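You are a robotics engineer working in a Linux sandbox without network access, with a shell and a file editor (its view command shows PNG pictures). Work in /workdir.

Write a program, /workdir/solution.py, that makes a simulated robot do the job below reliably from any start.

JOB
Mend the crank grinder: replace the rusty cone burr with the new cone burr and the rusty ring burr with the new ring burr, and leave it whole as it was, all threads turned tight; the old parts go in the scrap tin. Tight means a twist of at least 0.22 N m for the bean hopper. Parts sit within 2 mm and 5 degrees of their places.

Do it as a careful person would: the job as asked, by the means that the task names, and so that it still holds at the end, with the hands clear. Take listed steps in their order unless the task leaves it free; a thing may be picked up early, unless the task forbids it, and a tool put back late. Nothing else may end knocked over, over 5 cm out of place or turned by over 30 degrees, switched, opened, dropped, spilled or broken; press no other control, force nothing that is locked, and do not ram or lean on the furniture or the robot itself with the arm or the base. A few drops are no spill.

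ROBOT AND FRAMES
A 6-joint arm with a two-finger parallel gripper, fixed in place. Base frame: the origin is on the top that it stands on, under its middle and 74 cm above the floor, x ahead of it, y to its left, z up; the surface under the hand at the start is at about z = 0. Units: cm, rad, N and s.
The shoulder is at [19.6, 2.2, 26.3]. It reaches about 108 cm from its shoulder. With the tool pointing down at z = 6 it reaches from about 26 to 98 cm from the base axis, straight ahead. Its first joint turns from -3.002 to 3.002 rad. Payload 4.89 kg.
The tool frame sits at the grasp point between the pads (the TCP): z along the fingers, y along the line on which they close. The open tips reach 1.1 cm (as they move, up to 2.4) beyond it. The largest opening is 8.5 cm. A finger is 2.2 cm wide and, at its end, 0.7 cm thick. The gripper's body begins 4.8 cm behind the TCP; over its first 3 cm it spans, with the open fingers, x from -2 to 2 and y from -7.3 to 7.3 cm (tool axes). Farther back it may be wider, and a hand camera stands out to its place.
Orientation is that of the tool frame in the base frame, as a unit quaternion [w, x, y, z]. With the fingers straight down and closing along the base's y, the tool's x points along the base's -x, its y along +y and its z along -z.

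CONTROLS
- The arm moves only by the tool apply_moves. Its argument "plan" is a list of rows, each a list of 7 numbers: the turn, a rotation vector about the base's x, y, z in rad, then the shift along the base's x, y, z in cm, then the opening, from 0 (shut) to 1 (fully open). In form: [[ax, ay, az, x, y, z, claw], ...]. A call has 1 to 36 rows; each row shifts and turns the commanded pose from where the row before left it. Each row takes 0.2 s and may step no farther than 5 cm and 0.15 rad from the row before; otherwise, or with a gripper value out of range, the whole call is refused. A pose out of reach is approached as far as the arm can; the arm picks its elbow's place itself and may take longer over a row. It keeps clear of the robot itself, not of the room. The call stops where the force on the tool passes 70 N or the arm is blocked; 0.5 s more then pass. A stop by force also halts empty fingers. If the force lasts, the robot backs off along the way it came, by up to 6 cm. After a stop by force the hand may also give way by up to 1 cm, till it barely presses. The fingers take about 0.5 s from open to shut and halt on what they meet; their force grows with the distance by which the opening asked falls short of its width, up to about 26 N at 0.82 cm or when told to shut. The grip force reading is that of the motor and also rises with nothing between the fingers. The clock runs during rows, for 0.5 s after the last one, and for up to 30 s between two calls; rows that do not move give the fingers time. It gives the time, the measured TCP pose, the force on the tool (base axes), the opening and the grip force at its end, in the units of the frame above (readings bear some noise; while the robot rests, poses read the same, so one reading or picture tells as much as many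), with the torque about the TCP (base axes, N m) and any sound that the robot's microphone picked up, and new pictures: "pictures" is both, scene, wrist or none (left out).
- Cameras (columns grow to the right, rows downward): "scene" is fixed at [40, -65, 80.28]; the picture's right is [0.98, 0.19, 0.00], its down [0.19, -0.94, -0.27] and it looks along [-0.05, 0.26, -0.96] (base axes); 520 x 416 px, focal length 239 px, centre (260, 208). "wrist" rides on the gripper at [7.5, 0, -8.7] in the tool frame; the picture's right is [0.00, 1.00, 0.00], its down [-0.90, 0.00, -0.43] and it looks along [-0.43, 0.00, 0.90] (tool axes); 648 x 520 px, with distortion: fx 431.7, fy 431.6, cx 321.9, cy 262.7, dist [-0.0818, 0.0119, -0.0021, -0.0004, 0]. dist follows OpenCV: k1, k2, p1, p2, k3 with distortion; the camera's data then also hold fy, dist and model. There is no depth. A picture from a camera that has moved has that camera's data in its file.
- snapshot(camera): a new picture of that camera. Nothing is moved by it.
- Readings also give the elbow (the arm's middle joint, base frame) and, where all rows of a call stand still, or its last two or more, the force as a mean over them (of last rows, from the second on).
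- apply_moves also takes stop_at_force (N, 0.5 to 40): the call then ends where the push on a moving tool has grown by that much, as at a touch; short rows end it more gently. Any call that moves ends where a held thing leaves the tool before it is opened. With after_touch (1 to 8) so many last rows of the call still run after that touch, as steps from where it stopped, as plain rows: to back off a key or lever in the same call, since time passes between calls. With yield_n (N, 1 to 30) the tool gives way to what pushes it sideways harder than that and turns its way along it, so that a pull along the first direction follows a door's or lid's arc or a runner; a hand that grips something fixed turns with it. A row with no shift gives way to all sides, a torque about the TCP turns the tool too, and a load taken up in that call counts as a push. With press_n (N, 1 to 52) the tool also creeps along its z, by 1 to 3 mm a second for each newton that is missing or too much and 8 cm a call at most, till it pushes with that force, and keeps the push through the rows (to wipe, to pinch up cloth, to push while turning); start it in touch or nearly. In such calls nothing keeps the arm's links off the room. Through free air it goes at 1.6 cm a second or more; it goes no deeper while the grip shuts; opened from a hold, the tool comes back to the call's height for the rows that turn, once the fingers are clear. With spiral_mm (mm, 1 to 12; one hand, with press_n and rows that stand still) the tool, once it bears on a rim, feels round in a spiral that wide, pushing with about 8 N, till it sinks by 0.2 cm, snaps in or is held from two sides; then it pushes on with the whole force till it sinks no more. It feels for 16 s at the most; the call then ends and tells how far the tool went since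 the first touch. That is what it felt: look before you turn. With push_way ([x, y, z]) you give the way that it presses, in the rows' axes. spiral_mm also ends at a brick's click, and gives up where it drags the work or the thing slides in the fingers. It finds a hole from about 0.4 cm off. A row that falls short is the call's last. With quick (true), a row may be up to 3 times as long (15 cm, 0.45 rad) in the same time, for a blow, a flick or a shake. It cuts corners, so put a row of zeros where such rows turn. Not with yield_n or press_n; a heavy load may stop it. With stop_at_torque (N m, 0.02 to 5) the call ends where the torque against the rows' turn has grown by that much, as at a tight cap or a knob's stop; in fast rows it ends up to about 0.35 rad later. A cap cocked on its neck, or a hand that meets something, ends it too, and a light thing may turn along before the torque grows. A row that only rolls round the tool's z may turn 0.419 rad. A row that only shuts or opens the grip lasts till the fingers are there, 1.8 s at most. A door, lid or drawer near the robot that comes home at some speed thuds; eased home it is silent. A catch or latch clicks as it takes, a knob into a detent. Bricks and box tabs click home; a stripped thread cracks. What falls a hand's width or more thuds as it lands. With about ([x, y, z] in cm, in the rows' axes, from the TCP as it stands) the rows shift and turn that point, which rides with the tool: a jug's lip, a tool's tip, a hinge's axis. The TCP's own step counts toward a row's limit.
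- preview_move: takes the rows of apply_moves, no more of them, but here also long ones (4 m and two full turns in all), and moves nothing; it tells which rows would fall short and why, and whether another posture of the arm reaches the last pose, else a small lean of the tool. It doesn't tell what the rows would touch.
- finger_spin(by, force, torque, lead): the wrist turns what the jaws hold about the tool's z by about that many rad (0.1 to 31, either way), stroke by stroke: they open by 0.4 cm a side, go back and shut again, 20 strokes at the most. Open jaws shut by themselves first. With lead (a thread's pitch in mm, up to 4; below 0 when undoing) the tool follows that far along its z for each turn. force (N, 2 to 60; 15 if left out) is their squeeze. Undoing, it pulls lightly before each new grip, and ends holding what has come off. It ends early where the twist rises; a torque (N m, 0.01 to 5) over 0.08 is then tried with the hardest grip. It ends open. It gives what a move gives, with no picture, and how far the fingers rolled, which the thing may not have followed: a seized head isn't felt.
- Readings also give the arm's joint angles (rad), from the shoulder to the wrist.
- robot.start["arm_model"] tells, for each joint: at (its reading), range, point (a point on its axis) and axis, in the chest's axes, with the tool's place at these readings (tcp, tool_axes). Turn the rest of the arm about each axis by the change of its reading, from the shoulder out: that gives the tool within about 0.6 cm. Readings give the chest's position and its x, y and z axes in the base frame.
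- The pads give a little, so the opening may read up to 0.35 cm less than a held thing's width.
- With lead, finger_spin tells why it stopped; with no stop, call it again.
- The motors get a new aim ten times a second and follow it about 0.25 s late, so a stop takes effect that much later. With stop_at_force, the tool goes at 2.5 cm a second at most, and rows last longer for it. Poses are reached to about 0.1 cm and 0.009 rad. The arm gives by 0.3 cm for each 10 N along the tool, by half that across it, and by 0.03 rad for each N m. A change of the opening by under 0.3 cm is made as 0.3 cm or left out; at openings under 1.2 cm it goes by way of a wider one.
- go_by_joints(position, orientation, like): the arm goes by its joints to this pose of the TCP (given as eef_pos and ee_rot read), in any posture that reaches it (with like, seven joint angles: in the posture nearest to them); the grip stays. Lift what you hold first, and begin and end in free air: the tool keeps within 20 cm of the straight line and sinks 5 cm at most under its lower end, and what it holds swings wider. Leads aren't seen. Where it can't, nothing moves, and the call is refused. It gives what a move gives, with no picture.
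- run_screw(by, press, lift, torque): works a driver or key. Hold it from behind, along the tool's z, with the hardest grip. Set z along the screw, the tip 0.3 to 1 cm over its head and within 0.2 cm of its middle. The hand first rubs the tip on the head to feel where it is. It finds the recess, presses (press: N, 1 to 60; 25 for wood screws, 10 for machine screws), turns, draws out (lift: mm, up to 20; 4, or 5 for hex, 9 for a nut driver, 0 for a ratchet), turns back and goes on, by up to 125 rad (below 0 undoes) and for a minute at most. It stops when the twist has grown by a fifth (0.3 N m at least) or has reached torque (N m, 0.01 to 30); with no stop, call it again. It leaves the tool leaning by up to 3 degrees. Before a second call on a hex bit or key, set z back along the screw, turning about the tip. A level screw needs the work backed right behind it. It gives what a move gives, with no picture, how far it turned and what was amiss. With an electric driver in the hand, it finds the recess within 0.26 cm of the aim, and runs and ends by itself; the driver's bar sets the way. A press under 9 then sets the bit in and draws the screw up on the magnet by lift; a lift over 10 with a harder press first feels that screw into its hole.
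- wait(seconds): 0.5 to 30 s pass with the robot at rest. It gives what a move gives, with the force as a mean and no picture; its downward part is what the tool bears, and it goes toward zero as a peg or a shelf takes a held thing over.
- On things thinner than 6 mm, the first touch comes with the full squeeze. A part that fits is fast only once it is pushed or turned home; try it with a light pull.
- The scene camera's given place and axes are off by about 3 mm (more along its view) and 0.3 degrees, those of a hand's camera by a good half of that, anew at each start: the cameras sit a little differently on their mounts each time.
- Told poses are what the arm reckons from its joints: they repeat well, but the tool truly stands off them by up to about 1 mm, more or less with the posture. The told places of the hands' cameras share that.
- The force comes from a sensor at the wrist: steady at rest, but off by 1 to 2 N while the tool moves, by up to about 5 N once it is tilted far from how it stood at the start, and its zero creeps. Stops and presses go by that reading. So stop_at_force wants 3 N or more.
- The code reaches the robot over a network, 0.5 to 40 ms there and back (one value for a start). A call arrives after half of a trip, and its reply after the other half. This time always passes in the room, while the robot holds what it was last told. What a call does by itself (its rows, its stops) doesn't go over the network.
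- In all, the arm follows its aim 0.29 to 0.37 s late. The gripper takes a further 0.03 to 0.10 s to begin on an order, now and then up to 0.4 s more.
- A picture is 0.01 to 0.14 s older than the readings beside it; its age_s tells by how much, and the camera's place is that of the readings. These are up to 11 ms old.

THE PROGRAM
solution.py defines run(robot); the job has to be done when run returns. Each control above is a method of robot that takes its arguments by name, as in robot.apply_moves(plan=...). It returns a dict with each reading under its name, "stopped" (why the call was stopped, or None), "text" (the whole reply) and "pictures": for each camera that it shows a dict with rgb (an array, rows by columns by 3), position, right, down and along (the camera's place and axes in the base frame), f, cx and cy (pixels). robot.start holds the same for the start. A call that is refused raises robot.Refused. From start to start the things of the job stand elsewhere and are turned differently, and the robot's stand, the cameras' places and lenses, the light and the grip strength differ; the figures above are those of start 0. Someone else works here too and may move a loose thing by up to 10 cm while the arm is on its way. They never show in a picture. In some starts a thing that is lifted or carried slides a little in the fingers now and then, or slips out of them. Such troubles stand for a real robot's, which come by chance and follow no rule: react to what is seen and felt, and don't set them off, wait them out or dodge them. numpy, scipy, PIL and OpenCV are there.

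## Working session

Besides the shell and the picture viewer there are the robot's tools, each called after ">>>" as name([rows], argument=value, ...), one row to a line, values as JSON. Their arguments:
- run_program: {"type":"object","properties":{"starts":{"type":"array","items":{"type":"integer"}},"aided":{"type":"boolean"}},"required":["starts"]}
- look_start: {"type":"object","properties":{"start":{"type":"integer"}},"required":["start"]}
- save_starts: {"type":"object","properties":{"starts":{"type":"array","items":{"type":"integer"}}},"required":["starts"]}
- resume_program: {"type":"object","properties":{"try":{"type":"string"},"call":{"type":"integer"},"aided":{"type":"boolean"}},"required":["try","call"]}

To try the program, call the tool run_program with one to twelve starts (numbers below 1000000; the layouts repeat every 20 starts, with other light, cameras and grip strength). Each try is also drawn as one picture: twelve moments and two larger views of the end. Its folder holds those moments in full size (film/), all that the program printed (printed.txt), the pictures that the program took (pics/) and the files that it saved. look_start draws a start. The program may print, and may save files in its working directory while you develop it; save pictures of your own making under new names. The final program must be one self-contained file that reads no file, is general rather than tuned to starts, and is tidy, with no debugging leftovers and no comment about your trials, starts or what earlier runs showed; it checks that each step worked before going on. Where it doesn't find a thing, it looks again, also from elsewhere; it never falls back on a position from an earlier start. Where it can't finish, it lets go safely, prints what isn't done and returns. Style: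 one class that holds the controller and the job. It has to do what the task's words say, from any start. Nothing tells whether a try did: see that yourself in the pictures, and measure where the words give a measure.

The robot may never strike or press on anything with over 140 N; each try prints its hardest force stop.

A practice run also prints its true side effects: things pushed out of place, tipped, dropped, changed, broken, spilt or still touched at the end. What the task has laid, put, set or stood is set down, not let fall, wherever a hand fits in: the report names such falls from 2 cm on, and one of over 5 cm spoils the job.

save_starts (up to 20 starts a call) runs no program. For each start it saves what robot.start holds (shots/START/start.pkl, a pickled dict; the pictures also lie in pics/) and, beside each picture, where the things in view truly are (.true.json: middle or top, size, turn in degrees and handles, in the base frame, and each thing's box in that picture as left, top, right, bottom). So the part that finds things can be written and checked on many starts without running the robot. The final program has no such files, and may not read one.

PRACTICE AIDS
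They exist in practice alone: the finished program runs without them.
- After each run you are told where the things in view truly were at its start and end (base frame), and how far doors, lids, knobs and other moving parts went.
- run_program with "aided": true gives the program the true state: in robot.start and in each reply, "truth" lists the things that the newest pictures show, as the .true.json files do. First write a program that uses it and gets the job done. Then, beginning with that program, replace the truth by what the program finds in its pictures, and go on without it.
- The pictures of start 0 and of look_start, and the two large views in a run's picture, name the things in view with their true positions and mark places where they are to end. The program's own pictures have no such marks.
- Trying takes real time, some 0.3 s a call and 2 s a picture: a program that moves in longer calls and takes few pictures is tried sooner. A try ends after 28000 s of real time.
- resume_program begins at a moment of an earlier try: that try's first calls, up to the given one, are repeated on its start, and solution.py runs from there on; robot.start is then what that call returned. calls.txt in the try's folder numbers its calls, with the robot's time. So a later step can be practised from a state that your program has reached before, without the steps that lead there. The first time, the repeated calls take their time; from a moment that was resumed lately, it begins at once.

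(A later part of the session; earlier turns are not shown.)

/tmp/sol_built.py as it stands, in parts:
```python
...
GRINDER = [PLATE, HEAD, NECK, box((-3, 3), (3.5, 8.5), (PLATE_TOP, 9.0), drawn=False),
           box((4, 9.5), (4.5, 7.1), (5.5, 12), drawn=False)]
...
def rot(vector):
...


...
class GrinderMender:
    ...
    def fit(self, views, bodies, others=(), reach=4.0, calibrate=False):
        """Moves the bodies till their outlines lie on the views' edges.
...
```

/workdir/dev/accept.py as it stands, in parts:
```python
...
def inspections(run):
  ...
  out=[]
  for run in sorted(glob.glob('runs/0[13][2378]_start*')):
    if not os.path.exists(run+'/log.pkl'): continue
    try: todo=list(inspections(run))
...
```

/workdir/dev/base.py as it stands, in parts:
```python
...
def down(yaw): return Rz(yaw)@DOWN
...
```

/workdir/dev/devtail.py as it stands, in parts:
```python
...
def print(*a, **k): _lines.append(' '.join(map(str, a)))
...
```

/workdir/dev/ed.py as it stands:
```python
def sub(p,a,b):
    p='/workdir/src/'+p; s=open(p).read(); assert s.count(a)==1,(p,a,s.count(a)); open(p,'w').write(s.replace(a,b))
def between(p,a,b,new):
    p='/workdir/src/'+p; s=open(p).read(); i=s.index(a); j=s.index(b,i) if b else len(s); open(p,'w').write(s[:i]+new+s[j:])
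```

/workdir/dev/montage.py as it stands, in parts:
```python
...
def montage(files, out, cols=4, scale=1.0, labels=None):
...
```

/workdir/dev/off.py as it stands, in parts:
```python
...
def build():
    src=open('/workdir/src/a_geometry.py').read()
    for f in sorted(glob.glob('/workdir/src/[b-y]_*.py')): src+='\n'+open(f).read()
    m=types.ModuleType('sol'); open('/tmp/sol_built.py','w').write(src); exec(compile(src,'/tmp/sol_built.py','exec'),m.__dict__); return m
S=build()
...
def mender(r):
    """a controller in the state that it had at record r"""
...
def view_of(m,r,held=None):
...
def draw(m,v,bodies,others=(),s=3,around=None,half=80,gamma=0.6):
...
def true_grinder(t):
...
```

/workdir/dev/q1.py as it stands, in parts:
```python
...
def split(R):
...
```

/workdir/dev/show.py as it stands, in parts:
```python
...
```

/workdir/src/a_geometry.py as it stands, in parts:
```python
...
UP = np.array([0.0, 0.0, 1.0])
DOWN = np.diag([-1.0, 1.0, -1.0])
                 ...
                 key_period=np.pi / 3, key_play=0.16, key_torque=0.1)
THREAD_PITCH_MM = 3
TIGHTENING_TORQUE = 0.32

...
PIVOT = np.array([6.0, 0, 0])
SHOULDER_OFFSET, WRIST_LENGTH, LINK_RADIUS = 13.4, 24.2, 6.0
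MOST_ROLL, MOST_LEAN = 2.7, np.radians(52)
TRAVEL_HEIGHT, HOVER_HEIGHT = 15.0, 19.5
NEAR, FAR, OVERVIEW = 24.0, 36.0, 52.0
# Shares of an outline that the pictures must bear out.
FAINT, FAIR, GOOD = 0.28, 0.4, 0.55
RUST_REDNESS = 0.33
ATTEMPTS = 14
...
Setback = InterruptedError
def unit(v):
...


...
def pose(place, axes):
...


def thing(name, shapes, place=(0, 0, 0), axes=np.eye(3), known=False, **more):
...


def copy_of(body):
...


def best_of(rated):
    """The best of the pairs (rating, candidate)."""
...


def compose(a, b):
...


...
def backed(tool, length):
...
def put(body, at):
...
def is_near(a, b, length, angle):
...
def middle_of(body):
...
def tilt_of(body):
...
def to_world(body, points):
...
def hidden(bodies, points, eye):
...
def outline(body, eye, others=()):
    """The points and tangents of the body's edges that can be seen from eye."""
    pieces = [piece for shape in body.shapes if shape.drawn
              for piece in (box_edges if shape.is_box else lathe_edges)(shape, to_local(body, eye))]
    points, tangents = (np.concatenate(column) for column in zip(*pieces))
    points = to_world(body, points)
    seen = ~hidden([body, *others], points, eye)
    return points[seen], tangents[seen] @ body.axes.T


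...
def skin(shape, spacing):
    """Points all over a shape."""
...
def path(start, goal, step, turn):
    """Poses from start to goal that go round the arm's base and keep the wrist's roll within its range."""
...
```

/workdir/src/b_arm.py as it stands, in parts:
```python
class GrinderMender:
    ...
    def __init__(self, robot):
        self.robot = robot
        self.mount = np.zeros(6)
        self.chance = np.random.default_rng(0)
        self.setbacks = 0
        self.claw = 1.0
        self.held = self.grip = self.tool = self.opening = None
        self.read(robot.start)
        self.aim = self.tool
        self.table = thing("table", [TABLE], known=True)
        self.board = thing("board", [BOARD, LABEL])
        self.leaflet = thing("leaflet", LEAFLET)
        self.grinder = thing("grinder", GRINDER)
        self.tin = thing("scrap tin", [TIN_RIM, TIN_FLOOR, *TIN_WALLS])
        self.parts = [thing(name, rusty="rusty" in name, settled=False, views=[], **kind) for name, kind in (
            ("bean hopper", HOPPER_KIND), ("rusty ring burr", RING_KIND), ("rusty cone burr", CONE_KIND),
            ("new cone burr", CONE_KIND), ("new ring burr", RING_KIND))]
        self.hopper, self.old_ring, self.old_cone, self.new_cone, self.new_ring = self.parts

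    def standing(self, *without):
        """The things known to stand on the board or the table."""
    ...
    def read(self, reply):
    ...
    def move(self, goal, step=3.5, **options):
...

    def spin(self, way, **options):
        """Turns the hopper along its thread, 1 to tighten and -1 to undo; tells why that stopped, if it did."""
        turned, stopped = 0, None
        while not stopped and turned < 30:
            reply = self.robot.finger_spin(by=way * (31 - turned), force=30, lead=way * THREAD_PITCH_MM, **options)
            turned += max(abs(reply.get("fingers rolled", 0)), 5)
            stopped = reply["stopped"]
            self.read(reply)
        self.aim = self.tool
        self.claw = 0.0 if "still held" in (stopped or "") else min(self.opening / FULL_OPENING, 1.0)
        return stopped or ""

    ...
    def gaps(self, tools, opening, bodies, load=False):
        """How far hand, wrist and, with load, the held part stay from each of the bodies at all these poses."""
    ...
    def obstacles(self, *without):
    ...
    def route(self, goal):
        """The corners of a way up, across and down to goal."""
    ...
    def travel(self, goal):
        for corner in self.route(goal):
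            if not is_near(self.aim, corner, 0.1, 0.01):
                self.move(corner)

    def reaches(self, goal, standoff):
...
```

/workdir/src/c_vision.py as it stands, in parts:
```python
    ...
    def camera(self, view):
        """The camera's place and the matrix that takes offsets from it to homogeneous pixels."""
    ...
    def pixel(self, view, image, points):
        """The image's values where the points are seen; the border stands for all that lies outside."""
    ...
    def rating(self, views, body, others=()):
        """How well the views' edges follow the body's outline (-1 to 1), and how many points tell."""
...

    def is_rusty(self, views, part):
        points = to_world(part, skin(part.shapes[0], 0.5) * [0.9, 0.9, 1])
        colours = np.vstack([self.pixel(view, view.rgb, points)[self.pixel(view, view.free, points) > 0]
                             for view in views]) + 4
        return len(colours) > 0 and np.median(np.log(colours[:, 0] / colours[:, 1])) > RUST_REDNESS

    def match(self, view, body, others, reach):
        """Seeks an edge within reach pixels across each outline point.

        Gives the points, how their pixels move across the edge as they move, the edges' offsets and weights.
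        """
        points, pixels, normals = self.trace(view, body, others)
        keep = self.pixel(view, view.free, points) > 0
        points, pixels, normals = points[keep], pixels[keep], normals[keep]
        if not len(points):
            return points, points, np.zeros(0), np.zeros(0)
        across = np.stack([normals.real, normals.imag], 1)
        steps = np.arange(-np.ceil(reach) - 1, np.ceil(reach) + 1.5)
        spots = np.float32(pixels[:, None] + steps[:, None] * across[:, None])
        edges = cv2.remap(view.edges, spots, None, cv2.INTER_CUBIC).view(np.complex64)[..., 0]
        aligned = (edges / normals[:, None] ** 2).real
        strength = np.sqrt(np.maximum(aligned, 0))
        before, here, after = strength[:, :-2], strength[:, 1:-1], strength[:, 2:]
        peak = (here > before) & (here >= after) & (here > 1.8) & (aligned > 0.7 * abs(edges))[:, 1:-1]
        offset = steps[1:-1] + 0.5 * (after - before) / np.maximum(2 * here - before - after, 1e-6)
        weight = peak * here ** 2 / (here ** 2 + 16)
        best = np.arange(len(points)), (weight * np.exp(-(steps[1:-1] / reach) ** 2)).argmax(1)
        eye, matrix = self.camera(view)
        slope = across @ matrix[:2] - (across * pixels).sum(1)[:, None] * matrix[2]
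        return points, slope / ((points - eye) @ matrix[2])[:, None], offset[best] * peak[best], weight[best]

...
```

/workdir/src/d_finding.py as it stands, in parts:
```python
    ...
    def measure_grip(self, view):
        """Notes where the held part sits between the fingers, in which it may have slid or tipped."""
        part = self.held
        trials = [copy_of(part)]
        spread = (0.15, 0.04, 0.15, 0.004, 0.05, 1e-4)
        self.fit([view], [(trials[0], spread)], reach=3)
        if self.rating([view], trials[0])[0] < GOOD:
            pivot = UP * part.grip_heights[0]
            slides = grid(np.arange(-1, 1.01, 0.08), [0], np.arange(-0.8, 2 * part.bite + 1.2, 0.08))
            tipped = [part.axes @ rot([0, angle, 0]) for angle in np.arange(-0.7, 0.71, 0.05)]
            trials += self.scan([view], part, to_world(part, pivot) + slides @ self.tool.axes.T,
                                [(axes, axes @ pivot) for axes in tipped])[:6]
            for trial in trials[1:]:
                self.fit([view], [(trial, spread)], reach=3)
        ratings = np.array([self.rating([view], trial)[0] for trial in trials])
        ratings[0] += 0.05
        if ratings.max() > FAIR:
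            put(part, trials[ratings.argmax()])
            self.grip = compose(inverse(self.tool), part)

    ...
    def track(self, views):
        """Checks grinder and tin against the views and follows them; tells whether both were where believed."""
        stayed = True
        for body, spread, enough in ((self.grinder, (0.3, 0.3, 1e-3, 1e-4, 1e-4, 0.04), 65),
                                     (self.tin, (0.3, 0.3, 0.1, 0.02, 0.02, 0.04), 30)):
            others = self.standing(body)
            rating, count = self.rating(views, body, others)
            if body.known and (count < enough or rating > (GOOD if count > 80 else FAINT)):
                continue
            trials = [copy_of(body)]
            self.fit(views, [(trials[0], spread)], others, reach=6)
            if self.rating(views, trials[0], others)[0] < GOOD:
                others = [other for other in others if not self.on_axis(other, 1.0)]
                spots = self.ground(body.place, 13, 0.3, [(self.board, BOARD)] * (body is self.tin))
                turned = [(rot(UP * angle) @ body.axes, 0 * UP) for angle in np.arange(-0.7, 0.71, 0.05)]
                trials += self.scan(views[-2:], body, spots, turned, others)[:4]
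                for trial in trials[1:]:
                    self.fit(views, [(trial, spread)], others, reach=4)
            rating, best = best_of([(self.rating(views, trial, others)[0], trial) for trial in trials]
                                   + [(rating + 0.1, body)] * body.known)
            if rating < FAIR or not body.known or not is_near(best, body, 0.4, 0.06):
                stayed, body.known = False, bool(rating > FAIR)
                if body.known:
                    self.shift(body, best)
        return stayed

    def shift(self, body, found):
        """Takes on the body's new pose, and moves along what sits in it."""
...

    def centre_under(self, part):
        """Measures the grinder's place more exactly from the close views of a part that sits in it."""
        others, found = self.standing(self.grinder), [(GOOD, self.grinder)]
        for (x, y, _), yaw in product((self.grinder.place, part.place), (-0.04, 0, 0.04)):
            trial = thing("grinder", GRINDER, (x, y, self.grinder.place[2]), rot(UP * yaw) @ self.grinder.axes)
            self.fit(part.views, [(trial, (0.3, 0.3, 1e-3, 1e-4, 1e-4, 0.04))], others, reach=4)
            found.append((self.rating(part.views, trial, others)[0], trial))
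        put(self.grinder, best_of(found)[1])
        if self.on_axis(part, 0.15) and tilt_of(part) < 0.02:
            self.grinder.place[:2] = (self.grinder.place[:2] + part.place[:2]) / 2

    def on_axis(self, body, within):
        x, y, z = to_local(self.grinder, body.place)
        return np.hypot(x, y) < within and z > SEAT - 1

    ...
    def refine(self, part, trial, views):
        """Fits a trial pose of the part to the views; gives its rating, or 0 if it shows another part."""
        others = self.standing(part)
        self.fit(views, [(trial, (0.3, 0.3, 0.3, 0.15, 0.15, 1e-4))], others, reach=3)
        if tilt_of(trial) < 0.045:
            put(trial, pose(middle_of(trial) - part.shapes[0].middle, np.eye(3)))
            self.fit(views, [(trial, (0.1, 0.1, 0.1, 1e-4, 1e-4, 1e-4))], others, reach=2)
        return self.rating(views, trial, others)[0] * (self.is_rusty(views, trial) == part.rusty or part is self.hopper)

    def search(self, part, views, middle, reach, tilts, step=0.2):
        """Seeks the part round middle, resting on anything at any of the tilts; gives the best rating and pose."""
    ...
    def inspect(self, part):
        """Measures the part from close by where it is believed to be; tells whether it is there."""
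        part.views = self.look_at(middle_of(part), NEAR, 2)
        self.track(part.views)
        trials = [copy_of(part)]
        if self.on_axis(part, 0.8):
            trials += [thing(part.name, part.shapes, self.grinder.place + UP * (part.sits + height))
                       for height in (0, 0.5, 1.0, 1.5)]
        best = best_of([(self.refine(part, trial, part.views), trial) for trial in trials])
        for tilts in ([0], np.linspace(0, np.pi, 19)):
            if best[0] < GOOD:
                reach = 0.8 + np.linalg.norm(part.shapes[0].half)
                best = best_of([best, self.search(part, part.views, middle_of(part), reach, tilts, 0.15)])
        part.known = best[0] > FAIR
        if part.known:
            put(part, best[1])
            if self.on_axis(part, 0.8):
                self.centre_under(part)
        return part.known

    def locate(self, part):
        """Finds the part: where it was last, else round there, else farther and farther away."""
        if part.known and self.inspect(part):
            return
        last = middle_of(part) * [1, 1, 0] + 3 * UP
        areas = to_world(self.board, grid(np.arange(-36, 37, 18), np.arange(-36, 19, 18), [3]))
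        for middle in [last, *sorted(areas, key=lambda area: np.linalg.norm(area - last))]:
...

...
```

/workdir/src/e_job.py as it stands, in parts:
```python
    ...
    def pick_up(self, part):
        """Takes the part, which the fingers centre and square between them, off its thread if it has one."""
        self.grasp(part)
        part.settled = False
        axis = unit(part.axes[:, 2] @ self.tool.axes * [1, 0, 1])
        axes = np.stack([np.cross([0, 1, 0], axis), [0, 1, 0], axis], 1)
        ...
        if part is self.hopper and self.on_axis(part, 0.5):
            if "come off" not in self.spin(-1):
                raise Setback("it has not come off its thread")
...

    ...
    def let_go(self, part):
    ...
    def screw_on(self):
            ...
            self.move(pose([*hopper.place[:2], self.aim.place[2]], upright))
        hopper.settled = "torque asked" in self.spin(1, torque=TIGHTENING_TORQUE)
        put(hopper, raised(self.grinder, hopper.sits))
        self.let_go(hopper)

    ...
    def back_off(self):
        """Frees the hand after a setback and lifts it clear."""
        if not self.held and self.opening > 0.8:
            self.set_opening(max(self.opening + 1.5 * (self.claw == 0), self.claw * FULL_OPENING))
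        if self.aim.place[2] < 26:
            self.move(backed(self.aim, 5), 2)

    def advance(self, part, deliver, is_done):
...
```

```bash
cd /workdir && ls runs/033_start40 runs/033_start40/film; cat runs/033_start40/printed.txt; python3 dev/show.py 033_start40 196 246 'rusty ring' | grep -v "^[0-9]* apply_ \(inspect\| \)" | cut -c1-250 | awk 'NR>1 && /rusty ring burr \[/ && $0==prev {next} {print; if (/rusty ring burr \[/) prev=$0}' | head -60
```

```text
runs/033_start40:
calls.txt
film
film.png
log.pkl
pics
printed.txt
solution.py
trace.txt

runs/033_start40/film:
00_0s.png
01_26s.png
02_52s.png
03_162s.png
04_218s.png
05_275s.png
06_326s.png
07_409s.png
08_485s.png
09_598s.png
10_701s.png
11_896s.png
The grinder is mended. OK 0.0/1 0.0/1 0.1/257 real 877 cpu 84 | setbacks 6
196 apply_ pick_up:rusty ring bur n 3 sum [-0.    0.    0.   -0.02  0.02 -7.27] cl 1.00 {} | t 397.2 pos [53.13, -18.61, 21.7] F [-0.2, 0.7, -0.4] T [-0.09, -0.01, 0.02] w 8.48  []
        rusty ring burr [53.3, -18.5, 15.1] yaw -47.0 tilt 0
197 apply_ pick_up:rusty ring bur n 1 sum [0. 0. 0. 0. 0. 0.] cl 0.79 {} | t 398.2 pos [53.12, -18.6, 21.7] F [0.2, 0.7, -0.4] T [-0.09, 0.05, 0.02] w 6.69  []
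198 apply_ pick_up:rusty ring bur n 1 sum [0. 0. 0. 0. 0. 0.] cl 0.79 {'pictures': 'wrist'} | t 399.1 pos [53.12, -18.6, 21.7] F [0.1, 0.8, -0.2] T [-0.11, 0.02, 0.03] w 6.69  []
199 apply_ pick_up:rusty ring bur n 1 sum [-0.    0.   -0.   -0.01  0.02 -1.  ] cl 0.79 {} | t 400.0 pos [53.1, -18.5, 20.72] F [0.1, 0.6, -0.4] T [-0.09, 0.03, 0.02] w 6.69  []
200 apply_ pick_up:rusty ring bur n 6 sum [-0.    0.   -0.    0.01 -0.03 -2.96] cl 0.79 {'stop_at_force': 7} | t 401.9 pos [53.12, -18.59, 17.75] F [0.0, 0.5, -0.1] T [-0.08, 0.01, 0.02] w 6.69  []
201 apply_ pick_up:rusty ring bur n 1 sum [0. 0. 0. 0. 0. 0.] cl 0.00 {} | t 403.8 pos [53.19, -18.52, 17.8] F [1.7, 4.8, -0.1] T [-0.03, -0.07, 0.01] w 4.32  []
        rusty ring burr [53.2, -18.5, 15.1] yaw -47.0 tilt 0
202 apply_ pick_up:rusty ring bur n 2 sum [-0.   -0.   -0.    0.   -0.01  3.95] cl 0.00 {} | t 404.8 pos [53.13, -18.66, 21.69] F [-0.1, 0.7, -1.7] T [-0.1, 0.01, -0.01] w 4.32  []
        rusty ring burr [53.1, -18.7, 19.0] yaw -47.0 tilt 0
        rusty ring burr [53.1, -18.7, 20.5] yaw -47.0 tilt 0
        rusty ring burr [54.9, -21.1, 20.5] yaw -50.0 tilt 0
        rusty ring burr [58.9, -28.2, 3.5] yaw -34.0 tilt 38
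227 apply_ pick_up:rusty ring bur n 18 sum [-0.05  0.84 -2.25  1.93 -1.39  0.  ] cl 1.00 {} | t 451.1 pos [60.43, -29.82, 16.5] F [0.4, 0.9, -0.1] T [-0.14, 0.1, 0.12] w 8.51  []
228 apply_ pick_up:rusty ring bur n 3 sum [ 0.    0.    0.    0.    0.02 -7.71] cl 1.00 {} | t 452.4 pos [60.45, -29.83, 8.73] F [0.9, 1.2, -0.7] T [-0.15, 0.19, 0.19] w 8.51  []
229 apply_ pick_up:rusty ring bur n 1 sum [0. 0. 0. 0. 0. 0.] cl 0.79 {} | t 453.4 pos [60.45, -29.83, 8.73] F [0.8, 1.5, -0.4] T [-0.2, 0.17, 0.2] w 6.72  []
230 apply_ pick_up:rusty ring bur n 1 sum [0. 0. 0. 0. 0. 0.] cl 0.79 {'pictures': 'wrist'} | t 454.3 pos [60.45, -29.83, 8.73] F [0.7, 1.3, -0.4] T [-0.18, 0.14, 0.18] w 6.72  []
231 apply_ pick_up:rusty ring bur n 1 sum [ 0.   -0.   -0.   -0.4   0.42 -0.8 ] cl 0.79 {} | t 455.2 pos [60.07, -29.42, 7.99] F [0.2, 0.4, -0.1] T [-0.07, 0.06, 0.11] w 6.72  []
232 apply_ pick_up:rusty ring bur n 6 sum [ 0.   -0.   -0.   -1.1   1.11 -2.53] cl 0.79 {'stop_at_force': 7} | t 457.1 pos [59.02, -28.25, 5.48] F [0.5, 0.4, 0.2] T [-0.1, 0.09, 0.11] w 6.72  []
233 apply_ pick_up:rusty ring bur n 1 sum [0. 0. 0. 0. 0. 0.] cl 0.00 {} | t 458.7 pos [59.04, -28.3, 5.5] F [-0.2, 1.0, 2.8] T [-0.07, 0.17, 0.12] w 4.29  []
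        rusty ring burr [59.0, -28.3, 3.5] yaw -34.0 tilt 38
234 apply_ pick_up:rusty ring bur n 2 sum [ 0.   -0.    0.    1.46 -1.49  3.36] cl 0.00 {} | t 459.8 pos [60.5, -29.74, 8.82] F [0.2, 1.2, -1.9] T [-0.16, 0.11, 0.12] w 4.29  []
        rusty ring burr [60.4, -29.7, 6.8] yaw -34.0 tilt 38
        rusty ring burr [60.4, -29.7, 13.0] yaw -34.0 tilt 38
        rusty ring burr [62.1, -34.6, 13.7] yaw 90.0 tilt 90
        rusty ring burr [62.2, -34.7, 7.6] yaw 90.0 tilt 90
240 apply_ lower:rusty ring burr n 1 sum [-0.   -0.01  0.   -0.12 -0.01 -0.3 ] cl 0.00 {} | t 466.7 pos [60.61, -34.65, 8.62] F [0.8, 0.5, -1.0] T [-0.05, 0.16, -0.01] w 4.29  []
        rusty ring burr [62.1, -34.7, 7.3] yaw 93.0 tilt 91
241 apply_ lower:rusty ring burr n 6 sum [-0.   -0.   -0.   -0.    0.01 -3.  ] cl 0.00 {'stop_at_force': 5} | t 468.5 pos [60.66, -34.66, 5.55] F [0.6, 0.5, -0.8] T [-0.07, 0.15, -0.02] w 4.29  []
        rusty ring burr [62.1, -34.7, 4.3] yaw 94.0 tilt 91
242 apply_ lower:rusty ring burr n 11 sum [ 0.   -0.   -0.   -0.02  0.01 -2.18] cl 0.00 {'stop_at_force': 4} | t 469.8 pos [60.64, -34.66, 5.37] F [0.6, 0.3, 0.6] T [-0.03, 0.1, 0.01] w 4.29 stopped in row 4: the force on the tool changed by as much 
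        rusty ring burr [62.2, -34.7, 4.1] yaw 94.0 tilt 91
        rusty ring burr [62.0, -34.0, 4.0] yaw 98.0 tilt 94
        rusty ring burr [62.1, -32.1, 3.7] yaw 96.0 tilt 90
```

```bash
cd /workdir && cp -r src src_033 && ./py - <<'E'
from ed import *
# outline thinning
sub('a_geometry.py','''    """The points and tangents of the body's edges that can be seen from eye."""''',
 '''    """The points and tangents of the body's edges that can be seen from eye; points in line count once."""''')
sub('a_geometry.py','''    seen = ~hidden([body, *others], points, eye)
    return points[seen]''','''    seen = np.flatnonzero(~hidden([body, *others], points, eye))
    cells = np.round(unit(points[seen] - eye) * np.linalg.norm(body.place - eye) / 0.25) @ [1, 1e4, 1e8]
    seen = np.sort(seen[np.unique(cells, return_index=True)[1]])
    return points[seen]''')
sub('a_geometry.py','RUST_REDNESS = 0.33','RUST_REDNESS = 0.37')
between('c_vision.py','    def is_rusty(','    def match(','''    def colour(self, views, body, low, high):
        """The logarithm of the body's red and green between two heights on it, where nothing big hides it."""
        points = skin(body.shapes[0], 0.5) * [0.9, 0.9, 1]
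        points = to_world(body, points[(low <= points[:, 2]) & (points[:, 2] <= high)])
        screens = [] if self.on_axis(body, 1.0) else self.standing(body)
        colours = np.vstack([self.pixel(view, view.rgb, points)[
            (self.pixel(view, view.free, points) > 0) & ~hidden(screens, points, self.camera(view)[0])]
            for view in views])
        return np.median(np.log(colours[:, :2] + 4), 0) if len(colours) else np.full(2, np.nan)

    def looks_like(self, part, trial, views):
        """Whether the colours are the part's: rusty or not, or amber above a dark collar for the hopper."""
        if part is self.hopper:
            collar, (red, green) = self.colour(views, trial, 0, 2.7), self.colour(views, trial, 5.3, 8)
            return red > collar[0] - 0.12 and red > green - 0.1
        red, green = self.colour(views, trial, 0, 4)
        return red - green > RUST_REDNESS if part.rusty else red - green < RUST_REDNESS

''')
sub('d_finding.py','''* (self.is_rusty(views, trial) == part.rusty or part is self.hopper)''','''* self.looks_like(part, trial, views)''')
sub('d_finding.py','''or 0 if it shows another part."""''','''or 0 if its colours are wrong."""''')
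sub('d_finding.py','''        part.known = best[0] > FAIR
        if part.known:
            put(part, best[1])
''','''        flipped = copy_of(best[1])
        put(flipped, compose(flipped, pose(2 * part.shapes[0].middle, DOWN)))
        best = best_of([best, (self.refine(part, flipped, part.views) - 0.05, flipped)])
        part.known = best[0] > FAIR
        if part.known:
            put(part, best[1])
''')
# a fixture that seems to have gone far is sought anew from farther off
sub('d_finding.py','''            if rating < FAIR or not body.known or not is_near(best, body, 0.4, 0.06):
                stayed, body.known = False, bool(rating > FAIR)
                if body.known:
                    self.shift(body, best)
''','''            if body.known and (rating < FAIR or not is_near(best, body, 2.0, 0.25)):
                body.known = False
                raise Setback(f"the {body.name} is not where it was")
            if rating > FAIR and not (body.known and is_near(best, body, 0.4, 0.06)):
                stayed, body.known = False, True
                self.shift(body, best)
''')
# spin by an angle
between('b_arm.py','    def spin(','        self.aim = self.tool\n        self.claw = 0.0','''    def spin(self, angle, **options):
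        """Turns the hopper along its thread, by a positive angle to tighten; tells why that stopped, if it did."""
        way, left, stopped = int(np.sign(angle)), abs(angle), None
        while not stopped and left > 1:
            reply = self.robot.finger_spin(by=way * left, force=30, lead=way * THREAD_PITCH_MM, **options)
            left -= max(abs(reply.get("fingers rolled", 0)), 5)
            stopped = reply["stopped"]
            self.read(reply)
''')
sub('a_geometry.py','THREAD_PITCH_MM = 3\n','THREAD_PITCH_MM, MOST_SPIN = 3, 31\n')
sub('e_job.py','''            if "come off" not in self.spin(-1):''','''            if part.place[2] > part.sits + 0.3:
                self.spin(1.5, torque=TIGHTENING_TORQUE)
            if "come off" not in self.spin(-MOST_SPIN):''')
sub('e_job.py','''"torque asked" in self.spin(1, torque''','''"torque asked" in self.spin(MOST_SPIN, torque''')
sub('e_job.py','''            self.spin(1, torque=TIGHTENING_TORQUE)
        self.let_go(self.hopper)''','''            self.spin(MOST_SPIN, torque=TIGHTENING_TORQUE)
        self.let_go(self.hopper)''')
sub('e_job.py','''        """Takes the part, which the fingers centre and square between them, off its thread if it has one."""''',
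'''        """Takes the part, which the fingers centre and square between them, off its thread if it has one.

        A hopper that has only dropped into its thread binds there, and is first turned in a little.
        """''')
# guarded descents
sub('b_arm.py','''        for corner in self.route(goal):
            if not is_near(self.aim, corner, 0.1, 0.01):
                self.move(corner)
''','''        """Goes to goal by its route, and feels its way on the last stretch down."""
        for corner in self.route(goal):
            sinking = corner.place[2] < min(self.aim.place[2] - 1, CLEAR_HEIGHT)
            options = dict(stop_at_force=12) if sinking else {}
            if not is_near(self.aim, corner, 0.1, 0.01) and self.move(corner, **options):
                raise Setback("the hand met something on its way")
''')
sub('a_geometry.py','TRAVEL_HEIGHT, HOVER_HEIGHT = 15.0, 19.5','TRAVEL_HEIGHT, HOVER_HEIGHT, CLEAR_HEIGHT = 15.0, 19.5, 26.0')
sub('a_geometry.py','SHOULDER_OFFSET, WRIST_LENGTH, LINK_RADIUS = 13.4, 24.2, 6.0','SHOULDER_OFFSET, WRIST_LENGTH, LINK_RADIUS, FREE_RADIUS = 13.4, 24.2, 6.0, 45.0')
sub('e_job.py','''        """Frees the hand after a setback and lifts it clear."""''','''        """Frees the hand after a setback, and takes it up and out to where the arm has room to move."""''')
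sub('e_job.py','''        if self.aim.place[2] < 26:
            self.move(backed(self.aim, 5), 2)
''','''        wrist = backed(self.aim, WRIST_LENGTH).place * [1, 1, 0]
        outward = pose(self.aim.place + unit(wrist) * (FREE_RADIUS - np.linalg.norm(wrist)), self.aim.axes)
        way = path(self.aim, outward, 2, 0.3)
        if np.linalg.norm(wrist) < FREE_RADIUS - 1 and self.gaps(way, self.opening, self.obstacles(), True).min() > 2:
            self.move(outward, stop_at_force=12)
        if self.aim.place[2] < CLEAR_HEIGHT:
            self.move(backed(self.aim, 5), 2)
''')
E
./build.sh dev; sed -i 's/\[13\]\[2378\]/[13][2378]/' dev/accept.py; cat > dev/accept3.py <<'E'
"""re-rates every recorded inspection with the present code"""
from accept import *
out=[]
for run in sorted(glob.glob('runs/0[13][2378]_start*')):
    if not os.path.exists(run+'/log.pkl'): continue
    for L,g,after in inspections(run):
        m=mender(after); name=g[0]['tag'][8:]; part=[p for p in m.parts if p.name==name][0]
        t=g[1]['true'].get(name)
        if not part.known or not t or m.held: continue
        views=[view_of(m,r) for r in g]
        err=np.linalg.norm(S.middle_of(part)-t['centre']); tilt=np.degrees(S.tilt_of(part))
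        trial=S.copy_of(part); r=m.refine(part,trial,views)
        fl=S.copy_of(trial); S.put(fl,S.compose(fl,S.pose(2*part.shapes[0].middle,S.DOWN))); f=m.refine(part,fl,views)
        g_=m.rating(views,m.grinder,m.standing(m.grinder)); t_=m.rating(views,m.tin,m.standing(m.tin))
        out.append(dict(run=run[5:],i=g[1]['i'],name=name,err=err,err2=np.linalg.norm(S.middle_of(trial)-t['centre']),tilt=tilt,ttilt=t.get('tilt'),r=r,f=f,g=g_,t=t_))
pickle.dump(out,open('/tmp/accept3.pkl','wb'))
good=lambda d: d['err']<0.45 and abs(d['tilt']-(d['ttilt'] or 0))<12
for kind in ('hopper','ring','cone'):
    for up in (True,False):
        G=[d for d in out if kind in d['name'] and good(d) and (d['tilt']<12)==up]
        print(kind,'upright' if up else 'other',len(G))
        for k,f in dict(r=lambda d:d['r'],margin=lambda d:d['r']-d['f'],err=lambda d:d['err'],err2=lambda d:d['err2']).items():
            print('   ',k,np.percentile([f(d) for d in G],[0,2,10,50,90,100]))
print('grinder',np.percentile([d['g'][0] for d in out if d['g'][1]>=65],[0,2,10,50,90]),'tin',np.percentile([d['t'][0] for d in out if d['t'][1]>=30],[0,2,10,50,90]))
for d in out:
    if not good(d): print(d['run'],d['i'],d['name'][:11],'err %.1f tilt %.0f/%s r %.2f flip %.2f'%tuple(d[k] for k in 'err tilt ttilt r f'.split()))
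E
./py dev/accept3.py
```

```text
1248 /tmp/final.py
hopper upright 145
    r [0.71 0.75 0.8  0.84 0.87 0.9 ]
    margin [0.16 0.22 0.78 0.84 0.87 0.9 ]
    err [0.02 0.02 0.04 0.1  0.14 0.24]
    err2 [0.02 0.03 0.04 0.1  0.14 0.24]
hopper other 12
    r [0.63 0.63 0.64 0.69 0.7  0.72]
    margin [0.63 0.63 0.64 0.69 0.7  0.72]
    err [0.03 0.04 0.06 0.1  0.12 0.12]
    err2 [0.03 0.04 0.07 0.1  0.13 0.14]
ring upright 184
    r [0.59 0.63 0.7  0.8  0.85 0.89]
    margin [-0.    0.16  0.24  0.31  0.36  0.39]
    err [0.02 0.04 0.06 0.11 0.17 0.41]
    err2 [0.02 0.05 0.06 0.11 0.17 0.41]
ring other 5
    r [0.75 0.75 0.75 0.78 0.83 0.84]
    margin [0.07 0.07 0.07 0.11 0.32 0.34]
    err [0.02 0.03 0.06 0.13 0.2  0.21]
    err2 [0.03 0.03 0.06 0.13 0.2  0.23]
cone upright 185
    r [0.53 0.57 0.62 0.76 0.84 0.86]
    margin [0.28 0.34 0.43 0.59 0.73 0.89]
    err [0.02 0.04 0.06 0.11 0.17 0.22]
    err2 [0.02 0.03 0.06 0.11 0.16 0.21]
cone other 10
    r [0.6  0.6  0.6  0.66 0.69 0.69]
    margin [0.34 0.35 0.39 0.42 0.49 0.51]
    err [0.06 0.07 0.07 0.09 0.09 0.11]
    err2 [0.06 0.06 0.07 0.08 0.09 0.13]
grinder [0.42 0.48 0.59 0.8  0.87] tin [0.36 0.5  0.75 0.87 0.89]
017_start7 241 new ring bu err 0.5 tilt 0/0 r 0.67 flip 0.51
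033_start40 193 rusty ring  err 0.5 tilt 0/0 r 0.69 flip 0.54
033_start42 61 bean hopper err 290.9 tilt 82/90 r 0.00 flip 0.00
033_start42 70 bean hopper err 291.0 tilt 93/90 r 0.00 flip 0.00
033_start42 78 bean hopper err 291.1 tilt 79/90 r 0.00 flip 0.00
033_start42 86 bean hopper err 291.0 tilt 78/90 r 0.00 flip 0.00
033_start42 95 bean hopper err 291.0 tilt 78/90 r 0.00 flip 0.00
033_start42 105 bean hopper err 291.3 tilt 74/90 r 0.00 flip 0.00
033_start42 113 bean hopper err 291.2 tilt 76/90 r 0.00 flip 0.00
033_start42 122 bean hopper err 291.1 tilt 78/90 r 0.00 flip 0.00
033_start42 148 bean hopper err 291.4 tilt 88/90 r 0.00 flip 0.00
033_start42 157 bean hopper err 291.5 tilt 88/90 r 0.00 flip 0.00
033_start42 166 bean hopper err 291.6 tilt 88/90 r 0.00 flip 0.00
033_start42 175 bean hopper err 291.5 tilt 88/90 r 0.00 flip 0.00
033_start42 184 bean hopper err 291.5 tilt 89/90 r 0.00 flip 0.00
033_start44 379 rusty cone  err 0.6 tilt 126/101 r 0.53 flip 0.24
033_start44 388 rusty cone  err 0.3 tilt 126/101 r 0.61 flip 0.27
033_start44 397 rusty cone  err 0.1 tilt 118/101 r 0.64 flip 0.26
033_start58 111 bean hopper err 45.9 tilt 77/90 r 0.25 flip 0.00
033_start58 126 bean hopper err 37.9 tilt 89/90 r 0.00 flip 0.00
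033_start58 154 bean hopper err 24.4 tilt 98/90 r 0.41 flip 0.39
033_start58 186 bean hopper err 39.9 tilt 100/90 r 0.00 flip 0.00
033_start58 200 bean hopper err 40.3 tilt 89/90 r 0.28 flip 0.00
033_start58 267 bean hopper err 39.7 tilt 99/90 r 0.00 flip 0.00
033_start58 275 bean hopper err 40.0 tilt 100/90 r 0.00 flip 0.00
033_start58 291 bean hopper err 40.1 tilt 100/90 r 0.00 flip 0.00
033_start58 324 bean hopper err 38.3 tilt 100/90 r 0.00 flip 0.00
033_start58 331 bean hopper err 36.2 tilt 98/90 r 0.00 flip 0.00
033_start59 329 bean hopper err 0.1 tilt 0/180 r 0.00 flip 0.82
033_start59 368 bean hopper err 0.1 tilt 0/180 r 0.00 flip 0.00
033_start59 399 bean hopper err 0.1 tilt 0/180 r 0.00 flip 0.00
033_start59 427 bean hopper err 0.1 tilt 0/180 r 0.00 flip 0.00
033_start59 455 bean hopper err 0.0 tilt 0/180 r 0.00 flip 0.00
033_start59 483 bean hopper err 0.1 tilt 0/180 r 0.00 flip 0.00
033_start59 512 bean hopper err 0.1 tilt 0/180 r 0.00 flip 0.00
033_start59 541 bean hopper err 0.1 tilt 0/180 r 0.00 flip 0.00
033_start59 571 bean hopper err 0.1 tilt 0/180 r 0.00 flip 0.00
033_start59 600 bean hopper err 0.1 tilt 0/180 r 0.00 flip 0.00
033_start59 628 bean hopper err 0.1 tilt 0/180 r 0.00 flip 0.00
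```

```bash
cd /workdir && ./py - <<'E'
from ed import *
sub('c_vision.py','''            collar, (red, green) = self.colour(views, trial, 0, 2.7), self.colour(views, trial, 5.3, 8)
            return red > collar[0] - 0.12 and red > green - 0.1
''','''            red, green = np.transpose([self.colour(views, trial, *heights) for heights in ((0, 2.7), (5.3, 8))])
            return red[1] > red[0] - 0.12 and (red - green).max() > -0.1
''')
between('d_finding.py','        trials = [copy_of(part)]\n        if self.on_axis(part, 0.8):','        flipped =','''        trials = [copy_of(part)]
        if self.on_axis(part, 0.8):
            trials += [thing(part.name, part.shapes, self.grinder.place + UP * (part.sits + height))
                       for height in (0, 0.5, 1.0, 1.5)]
        best = best_of([(self.refine(part, trial, part.views), trial) for trial in trials])
        for tilts, enough in (([0], SURE), (np.linspace(0, np.pi, 19), GOOD)):
            if best[0] < enough:
                reach = 0.8 + np.linalg.norm(part.shapes[0].half)
                best = best_of([best, self.search(part, part.views, middle_of(part), reach, tilts, 0.15)])
''')
sub('a_geometry.py','FAINT, FAIR, GOOD = 0.28, 0.4, 0.55','FAINT, FAIR, GOOD, SURE = 0.28, 0.4, 0.55, 0.75')
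sub('d_finding.py','part.known = best[0] > FAIR\n','part.known = best[0] > FAIR + 0.06\n')
E
cat > dev/replay.py <<'E'
"""replays every recorded inspection from the beliefs held before it"""
from accept import *
import time
out=[]
for run in sorted(glob.glob('runs/%s_start*'%sys.argv[1])):
    if not os.path.exists(run+'/log.pkl'): continue
    for L,g,after in inspections(run):
        m=mender(g[1]); name=g[0]['tag'][8:]; part=[p for p in m.parts if p.name==name][0]
        t=g[1]['true'].get(name)
        if not t or m.held: continue
        views=[view_of(m,r) for r in g]; m.look_at=lambda *a: views
        before=np.linalg.norm(S.middle_of(part)-t['centre']); t0=time.process_time()
        try: ok=m.inspect(part)
        except S.Setback as e: print(run[5:],g[1]['i'],e); continue
        err=np.linalg.norm(S.middle_of(part)-t['centre']); tilt=np.degrees(S.tilt_of(part))
        out.append((err*ok,time.process_time()-t0))
        if (ok and (err>0.28 or abs(tilt-(t.get('tilt') or 0))>6)) or (not ok and before<6):
            print(run[5:],g[1]['i'],name,ok,'before %.1f err %.2f tilt %.0f/%s r %.2f'%(before,err,tilt,t.get('tilt'),m.rating(views,part,m.standing(part))[0]),flush=True)
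out=np.array(out); print(len(out),np.percentile(out[:,0],[50,90,99]),'cpu',out[:,1].mean())
E
(./py dev/replay.py '01[78]' > /tmp/r1.txt 2>&1 &) ; timeout 560 ./py dev/replay.py '03[2]' > /tmp/r2.txt 2>&1; timeout 300 ./py dev/replay.py '033' > /tmp/r3.txt 2>&1; cat /tmp/r1.txt /tmp/r2.txt /tmp/r3.txt
```

```text
017_start7 241 new ring burr True before 0.8 err 0.51 tilt 0/0 r 0.64
268 [0.1  0.16 0.21] cpu 0.5930468596604481
146 [0.12 0.16 0.2 ] cpu 0.5840053049178082
033_start40 193 rusty ring burr True before 0.2 err 0.47 tilt 0/0 r 0.70
```

```bash
cd /workdir && cat > /tmp/t.py <<'E'
from accept import *
ims=[]
for run,i in (('runs/017_start7',241),('runs/033_start40',193)):
    for L,g,after in inspections(run):
        if g[1]['i']!=i: continue
        m=mender(g[1]); name=g[0]['tag'][8:]; part=[p for p in m.parts if p.name==name][0]; t=g[1]['true'][name]
        views=[view_of(m,r) for r in g]; m.look_at=lambda *a: views
        print('belief',part.place,'true',t['centre'],'grinder',m.grinder.place,true_grinder(g[1]['true']['crank grinder']).place)
        m.inspect(part); print('found',part.place,S.tilt_of(part),m.rating(views,part,m.standing(part)),m.grinder.place)
        tr=S.thing(name,part.shapes,np.array(t['centre'])-[0,0,1.5]); print('true',m.refine(part,tr,views),tr.place, [v.position for v in views])
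        for v in views: ims.append(draw(m,v,[part,tr],m.standing(part),s=4,around=S.middle_of(part),half=75))
montage(ims,'view/a.png',2,1)
E
./py /tmp/t.py
```

```text
belief [ 25.09 -59.69  13.45] true [24.5, -59.0, 15.1] grinder [ 24.56 -59.28  -0.  ] [ 24.36 -59.04   0.  ]
found [ 24.22 -58.99  14.03] 1.1786055525115927e-06 (np.float64(0.6413679164908012), 180) [ 24.28 -59.01  -0.  ]
true 0.7759532592598902 [ 24.39 -59.01  13.56] [array([ 17.42, -56.61,  37.71]), array([ 30.63, -53.76,  37.64])]
belief [ 53.34 -18.74  13.6 ] true [53.3, -18.5, 15.1] grinder [ 53.32 -18.71   0.  ] [ 53.2  -18.42   0.  ]
found [ 53.14 -18.6   14.03] 9.035806617615251e-07 (np.float64(0.6967807917934734), 188) [ 53.22 -18.43   0.  ]
true 0.8539860458352986 [ 53.23 -18.43  13.54] [array([ 50.16, -11.2 ,  37.79]), array([ 47.54, -24.5 ,  37.73])]
```

View /workdir/view/a.png

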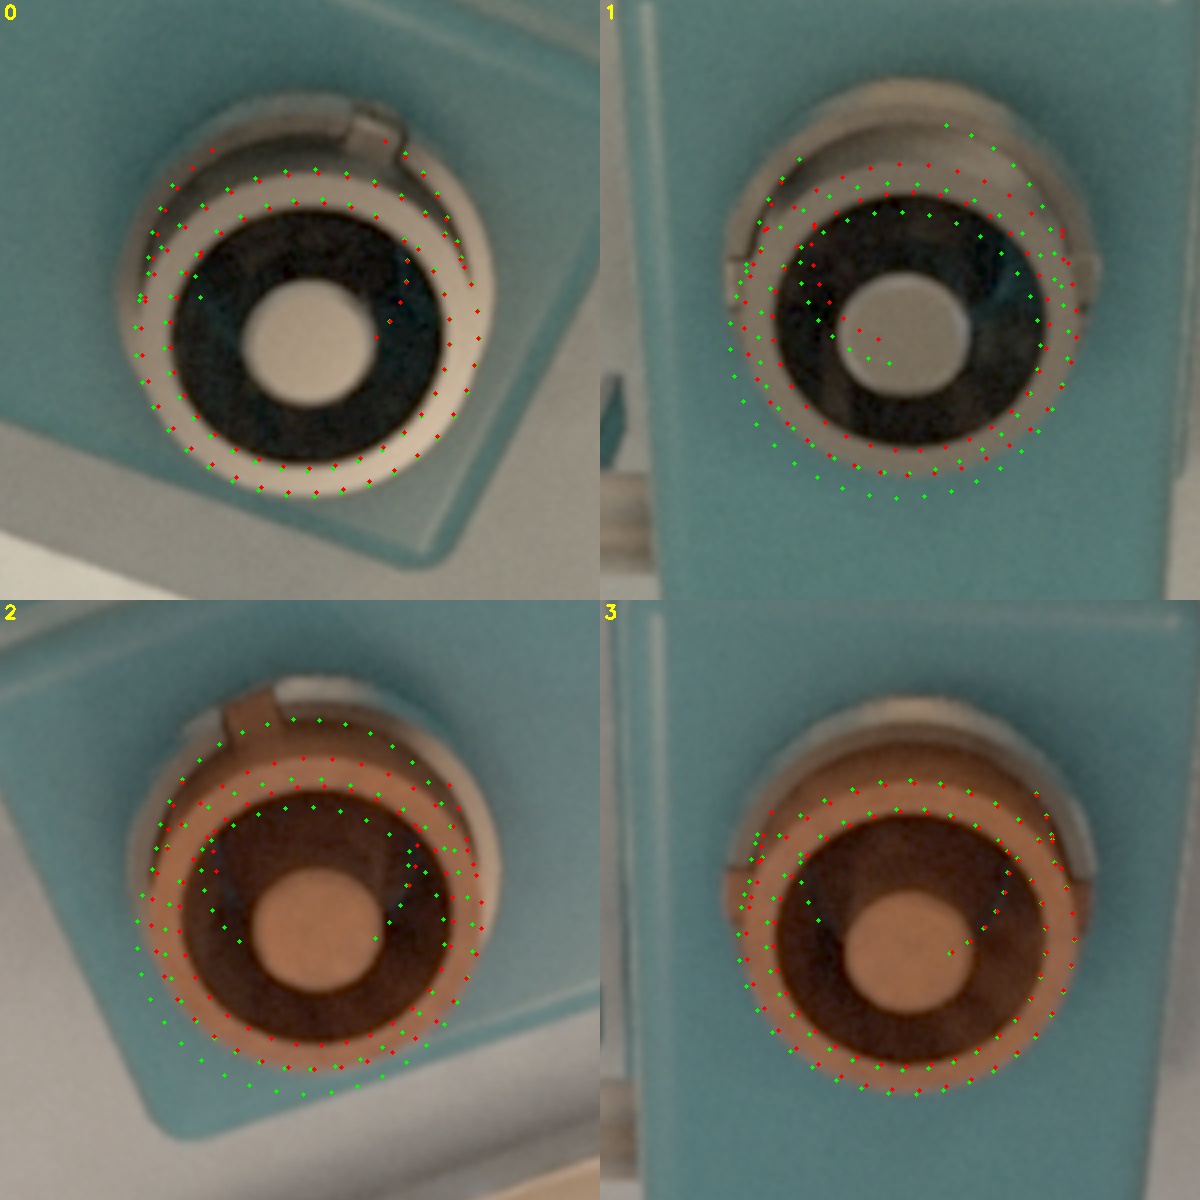

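```bash
cd /workdir && ./py - <<'E'
from ed import *
between('d_finding.py','        trials = [copy_of(part)]\n        if self.on_axis(part, 0.8):','        part.known = best[0]','''        found = copy_of(part)
        rating = self.refine(part, found, part.views)
        for tilts in ([0], np.linspace(0, np.pi, 19)):
            if rating < GOOD:
                reach = 0.8 + np.linalg.norm(part.shapes[0].half)
                rating, found = best_of([(rating, found),
                                         self.search(part, part.views, middle_of(part), reach, tilts, 0.15)])
        flipped = copy_of(found)
        put(flipped, compose(found, pose(2 * part.shapes[0].middle, DOWN)))
        seated = [thing(part.name, part.shapes, (*body.place[:2], part.sits + height))
                  for body in (found, self.grinder) for height in (0, 0.5, 1.0, 1.5) if self.on_axis(found, 0.8)]
        rating, found = best_of([(rating, found), (self.refine(part, flipped, part.views) - 0.05, flipped)]
                                + [(self.refine(part, trial, part.views), trial) for trial in seated])
''')
sub('d_finding.py','''        part.known = best[0] > FAIR + 0.06
        if part.known:
            put(part, best[1])''','''        part.known = rating > FAIR + 0.06
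        if part.known:
            put(part, found)''')
sub('a_geometry.py','FAINT, FAIR, GOOD, SURE = 0.28, 0.4, 0.55, 0.75','FAINT, FAIR, GOOD = 0.28, 0.4, 0.55')
E
(timeout 570 ./py dev/replay.py '033' > /tmp/r3.txt 2>&1 &) ; ./py dev/replay.py '01[78]' > /tmp/r1.txt 2>&1;  timeout 560 ./py dev/replay.py '03[2]' > /tmp/r2.txt 2>&1; cat /tmp/r1.txt /tmp/r2.txt /tmp/r3.txt
```

```text
268 [0.1  0.16 0.21] cpu 0.6191906419664175
146 [0.12 0.16 0.2 ] cpu 0.6668968352260275
033_start40 193 rusty ring burr True before 0.2 err 0.47 tilt 0/0 r 0.70
```

```bash
cd /workdir && pkill -f replay.py; ./py - <<'E'
from ed import *
between('d_finding.py','        flipped = copy_of(found)','    def locate(','''        flipped = copy_of(found)
        put(flipped, compose(found, pose(2 * part.shapes[0].middle, DOWN)))
        rated = [(rating, found), (self.refine(part, flipped, part.views) - 0.05, flipped)]
        if self.on_axis(found, 0.8):
            self.centre_under(found, part.views)
            for height in (0, 0.5, 1.0, 1.5):
                seated = thing(part.name, part.shapes, self.grinder.place + UP * (part.sits + height))
                rated.append((self.refine(part, seated, part.views), seated))
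        rating, found = best_of(rated)
        part.known = rating > FAIR + 0.06
        if part.known:
            put(part, found)
            if self.on_axis(part, 0.15) and tilt_of(part) < 0.02:
                self.grinder.place[:2] = (self.grinder.place[:2] + part.place[:2]) / 2
        return part.known

''')
between('d_finding.py','    def centre_under(','    def on_axis(','''    def centre_under(self, part, views):
        """Measures the grinder's place more exactly from the close views of a part that sits in it."""
        others, found = self.standing(self.grinder), [(GOOD, self.grinder)]
        for (x, y, _), yaw in product((self.grinder.place, part.place), (-0.04, 0, 0.04)):
            trial = thing("grinder", GRINDER, (x, y, self.grinder.place[2]), rot(UP * yaw) @ self.grinder.axes)
            self.fit(views, [(trial, (0.3, 0.3, 1e-3, 1e-4, 1e-4, 0.04))], others, reach=4)
            found.append((self.rating(views, trial, others)[0], trial))
        put(self.grinder, best_of(found)[1])

''')
E
sed -i 's/before=np.linalg.norm(S.middle_of(part)-t\[.centre.\]); t0/before=np.linalg.norm(S.middle_of(part)-t["centre"])\n        if before>15: continue\n        t0/; s/out.append((err\*ok,time.process_time()-t0))/out.append((err*ok,time.process_time()-t0,np.linalg.norm(m.grinder.place-true_grinder(g[1]["true"]["crank grinder"]).place)))/; s/,.cpu.,out/,"grinder",np.percentile(out[:,2],[50,90,99,100]),"cpu",out/' dev/replay.py
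(timeout 570 ./py dev/replay.py '033' > /tmp/r3.txt 2>&1 &) ; ./py dev/replay.py '01[78]' > /tmp/r1.txt 2>&1;  timeout 560 ./py dev/replay.py '03[2]' > /tmp/r2.txt 2>&1; sleep 20; cat /tmp/r1.txt /tmp/r2.txt /tmp/r3.txt
```

```text
268 [0.1  0.16 0.2 ] grinder [0.08 0.16 0.2  0.68] cpu 0.4763184056641789
146 [0.12 0.16 0.19] grinder [0.09 0.14 0.17 0.18] cpu 0.47013746555479424
033_start44 379 rusty cone burr True before 0.1 err 0.27 tilt 122/101 r 0.52
033_start44 388 rusty cone burr True before 0.6 err 0.45 tilt 125/101 r 0.57
033_start44 397 rusty cone burr True before 0.3 err 0.11 tilt 121/101 r 0.65
033_start44 405 rusty cone burr True before 0.1 err 0.12 tilt 109/101 r 0.68
033_start51 74 rusty ring burr True before 0.3 err 0.49 tilt 0/0 r 0.67
033_start51 106 rusty ring burr True before 0.4 err 0.37 tilt 0/0 r 0.63
033_start59 399 bean hopper True before 0.2 err 0.34 tilt 179/180 r 0.65
```

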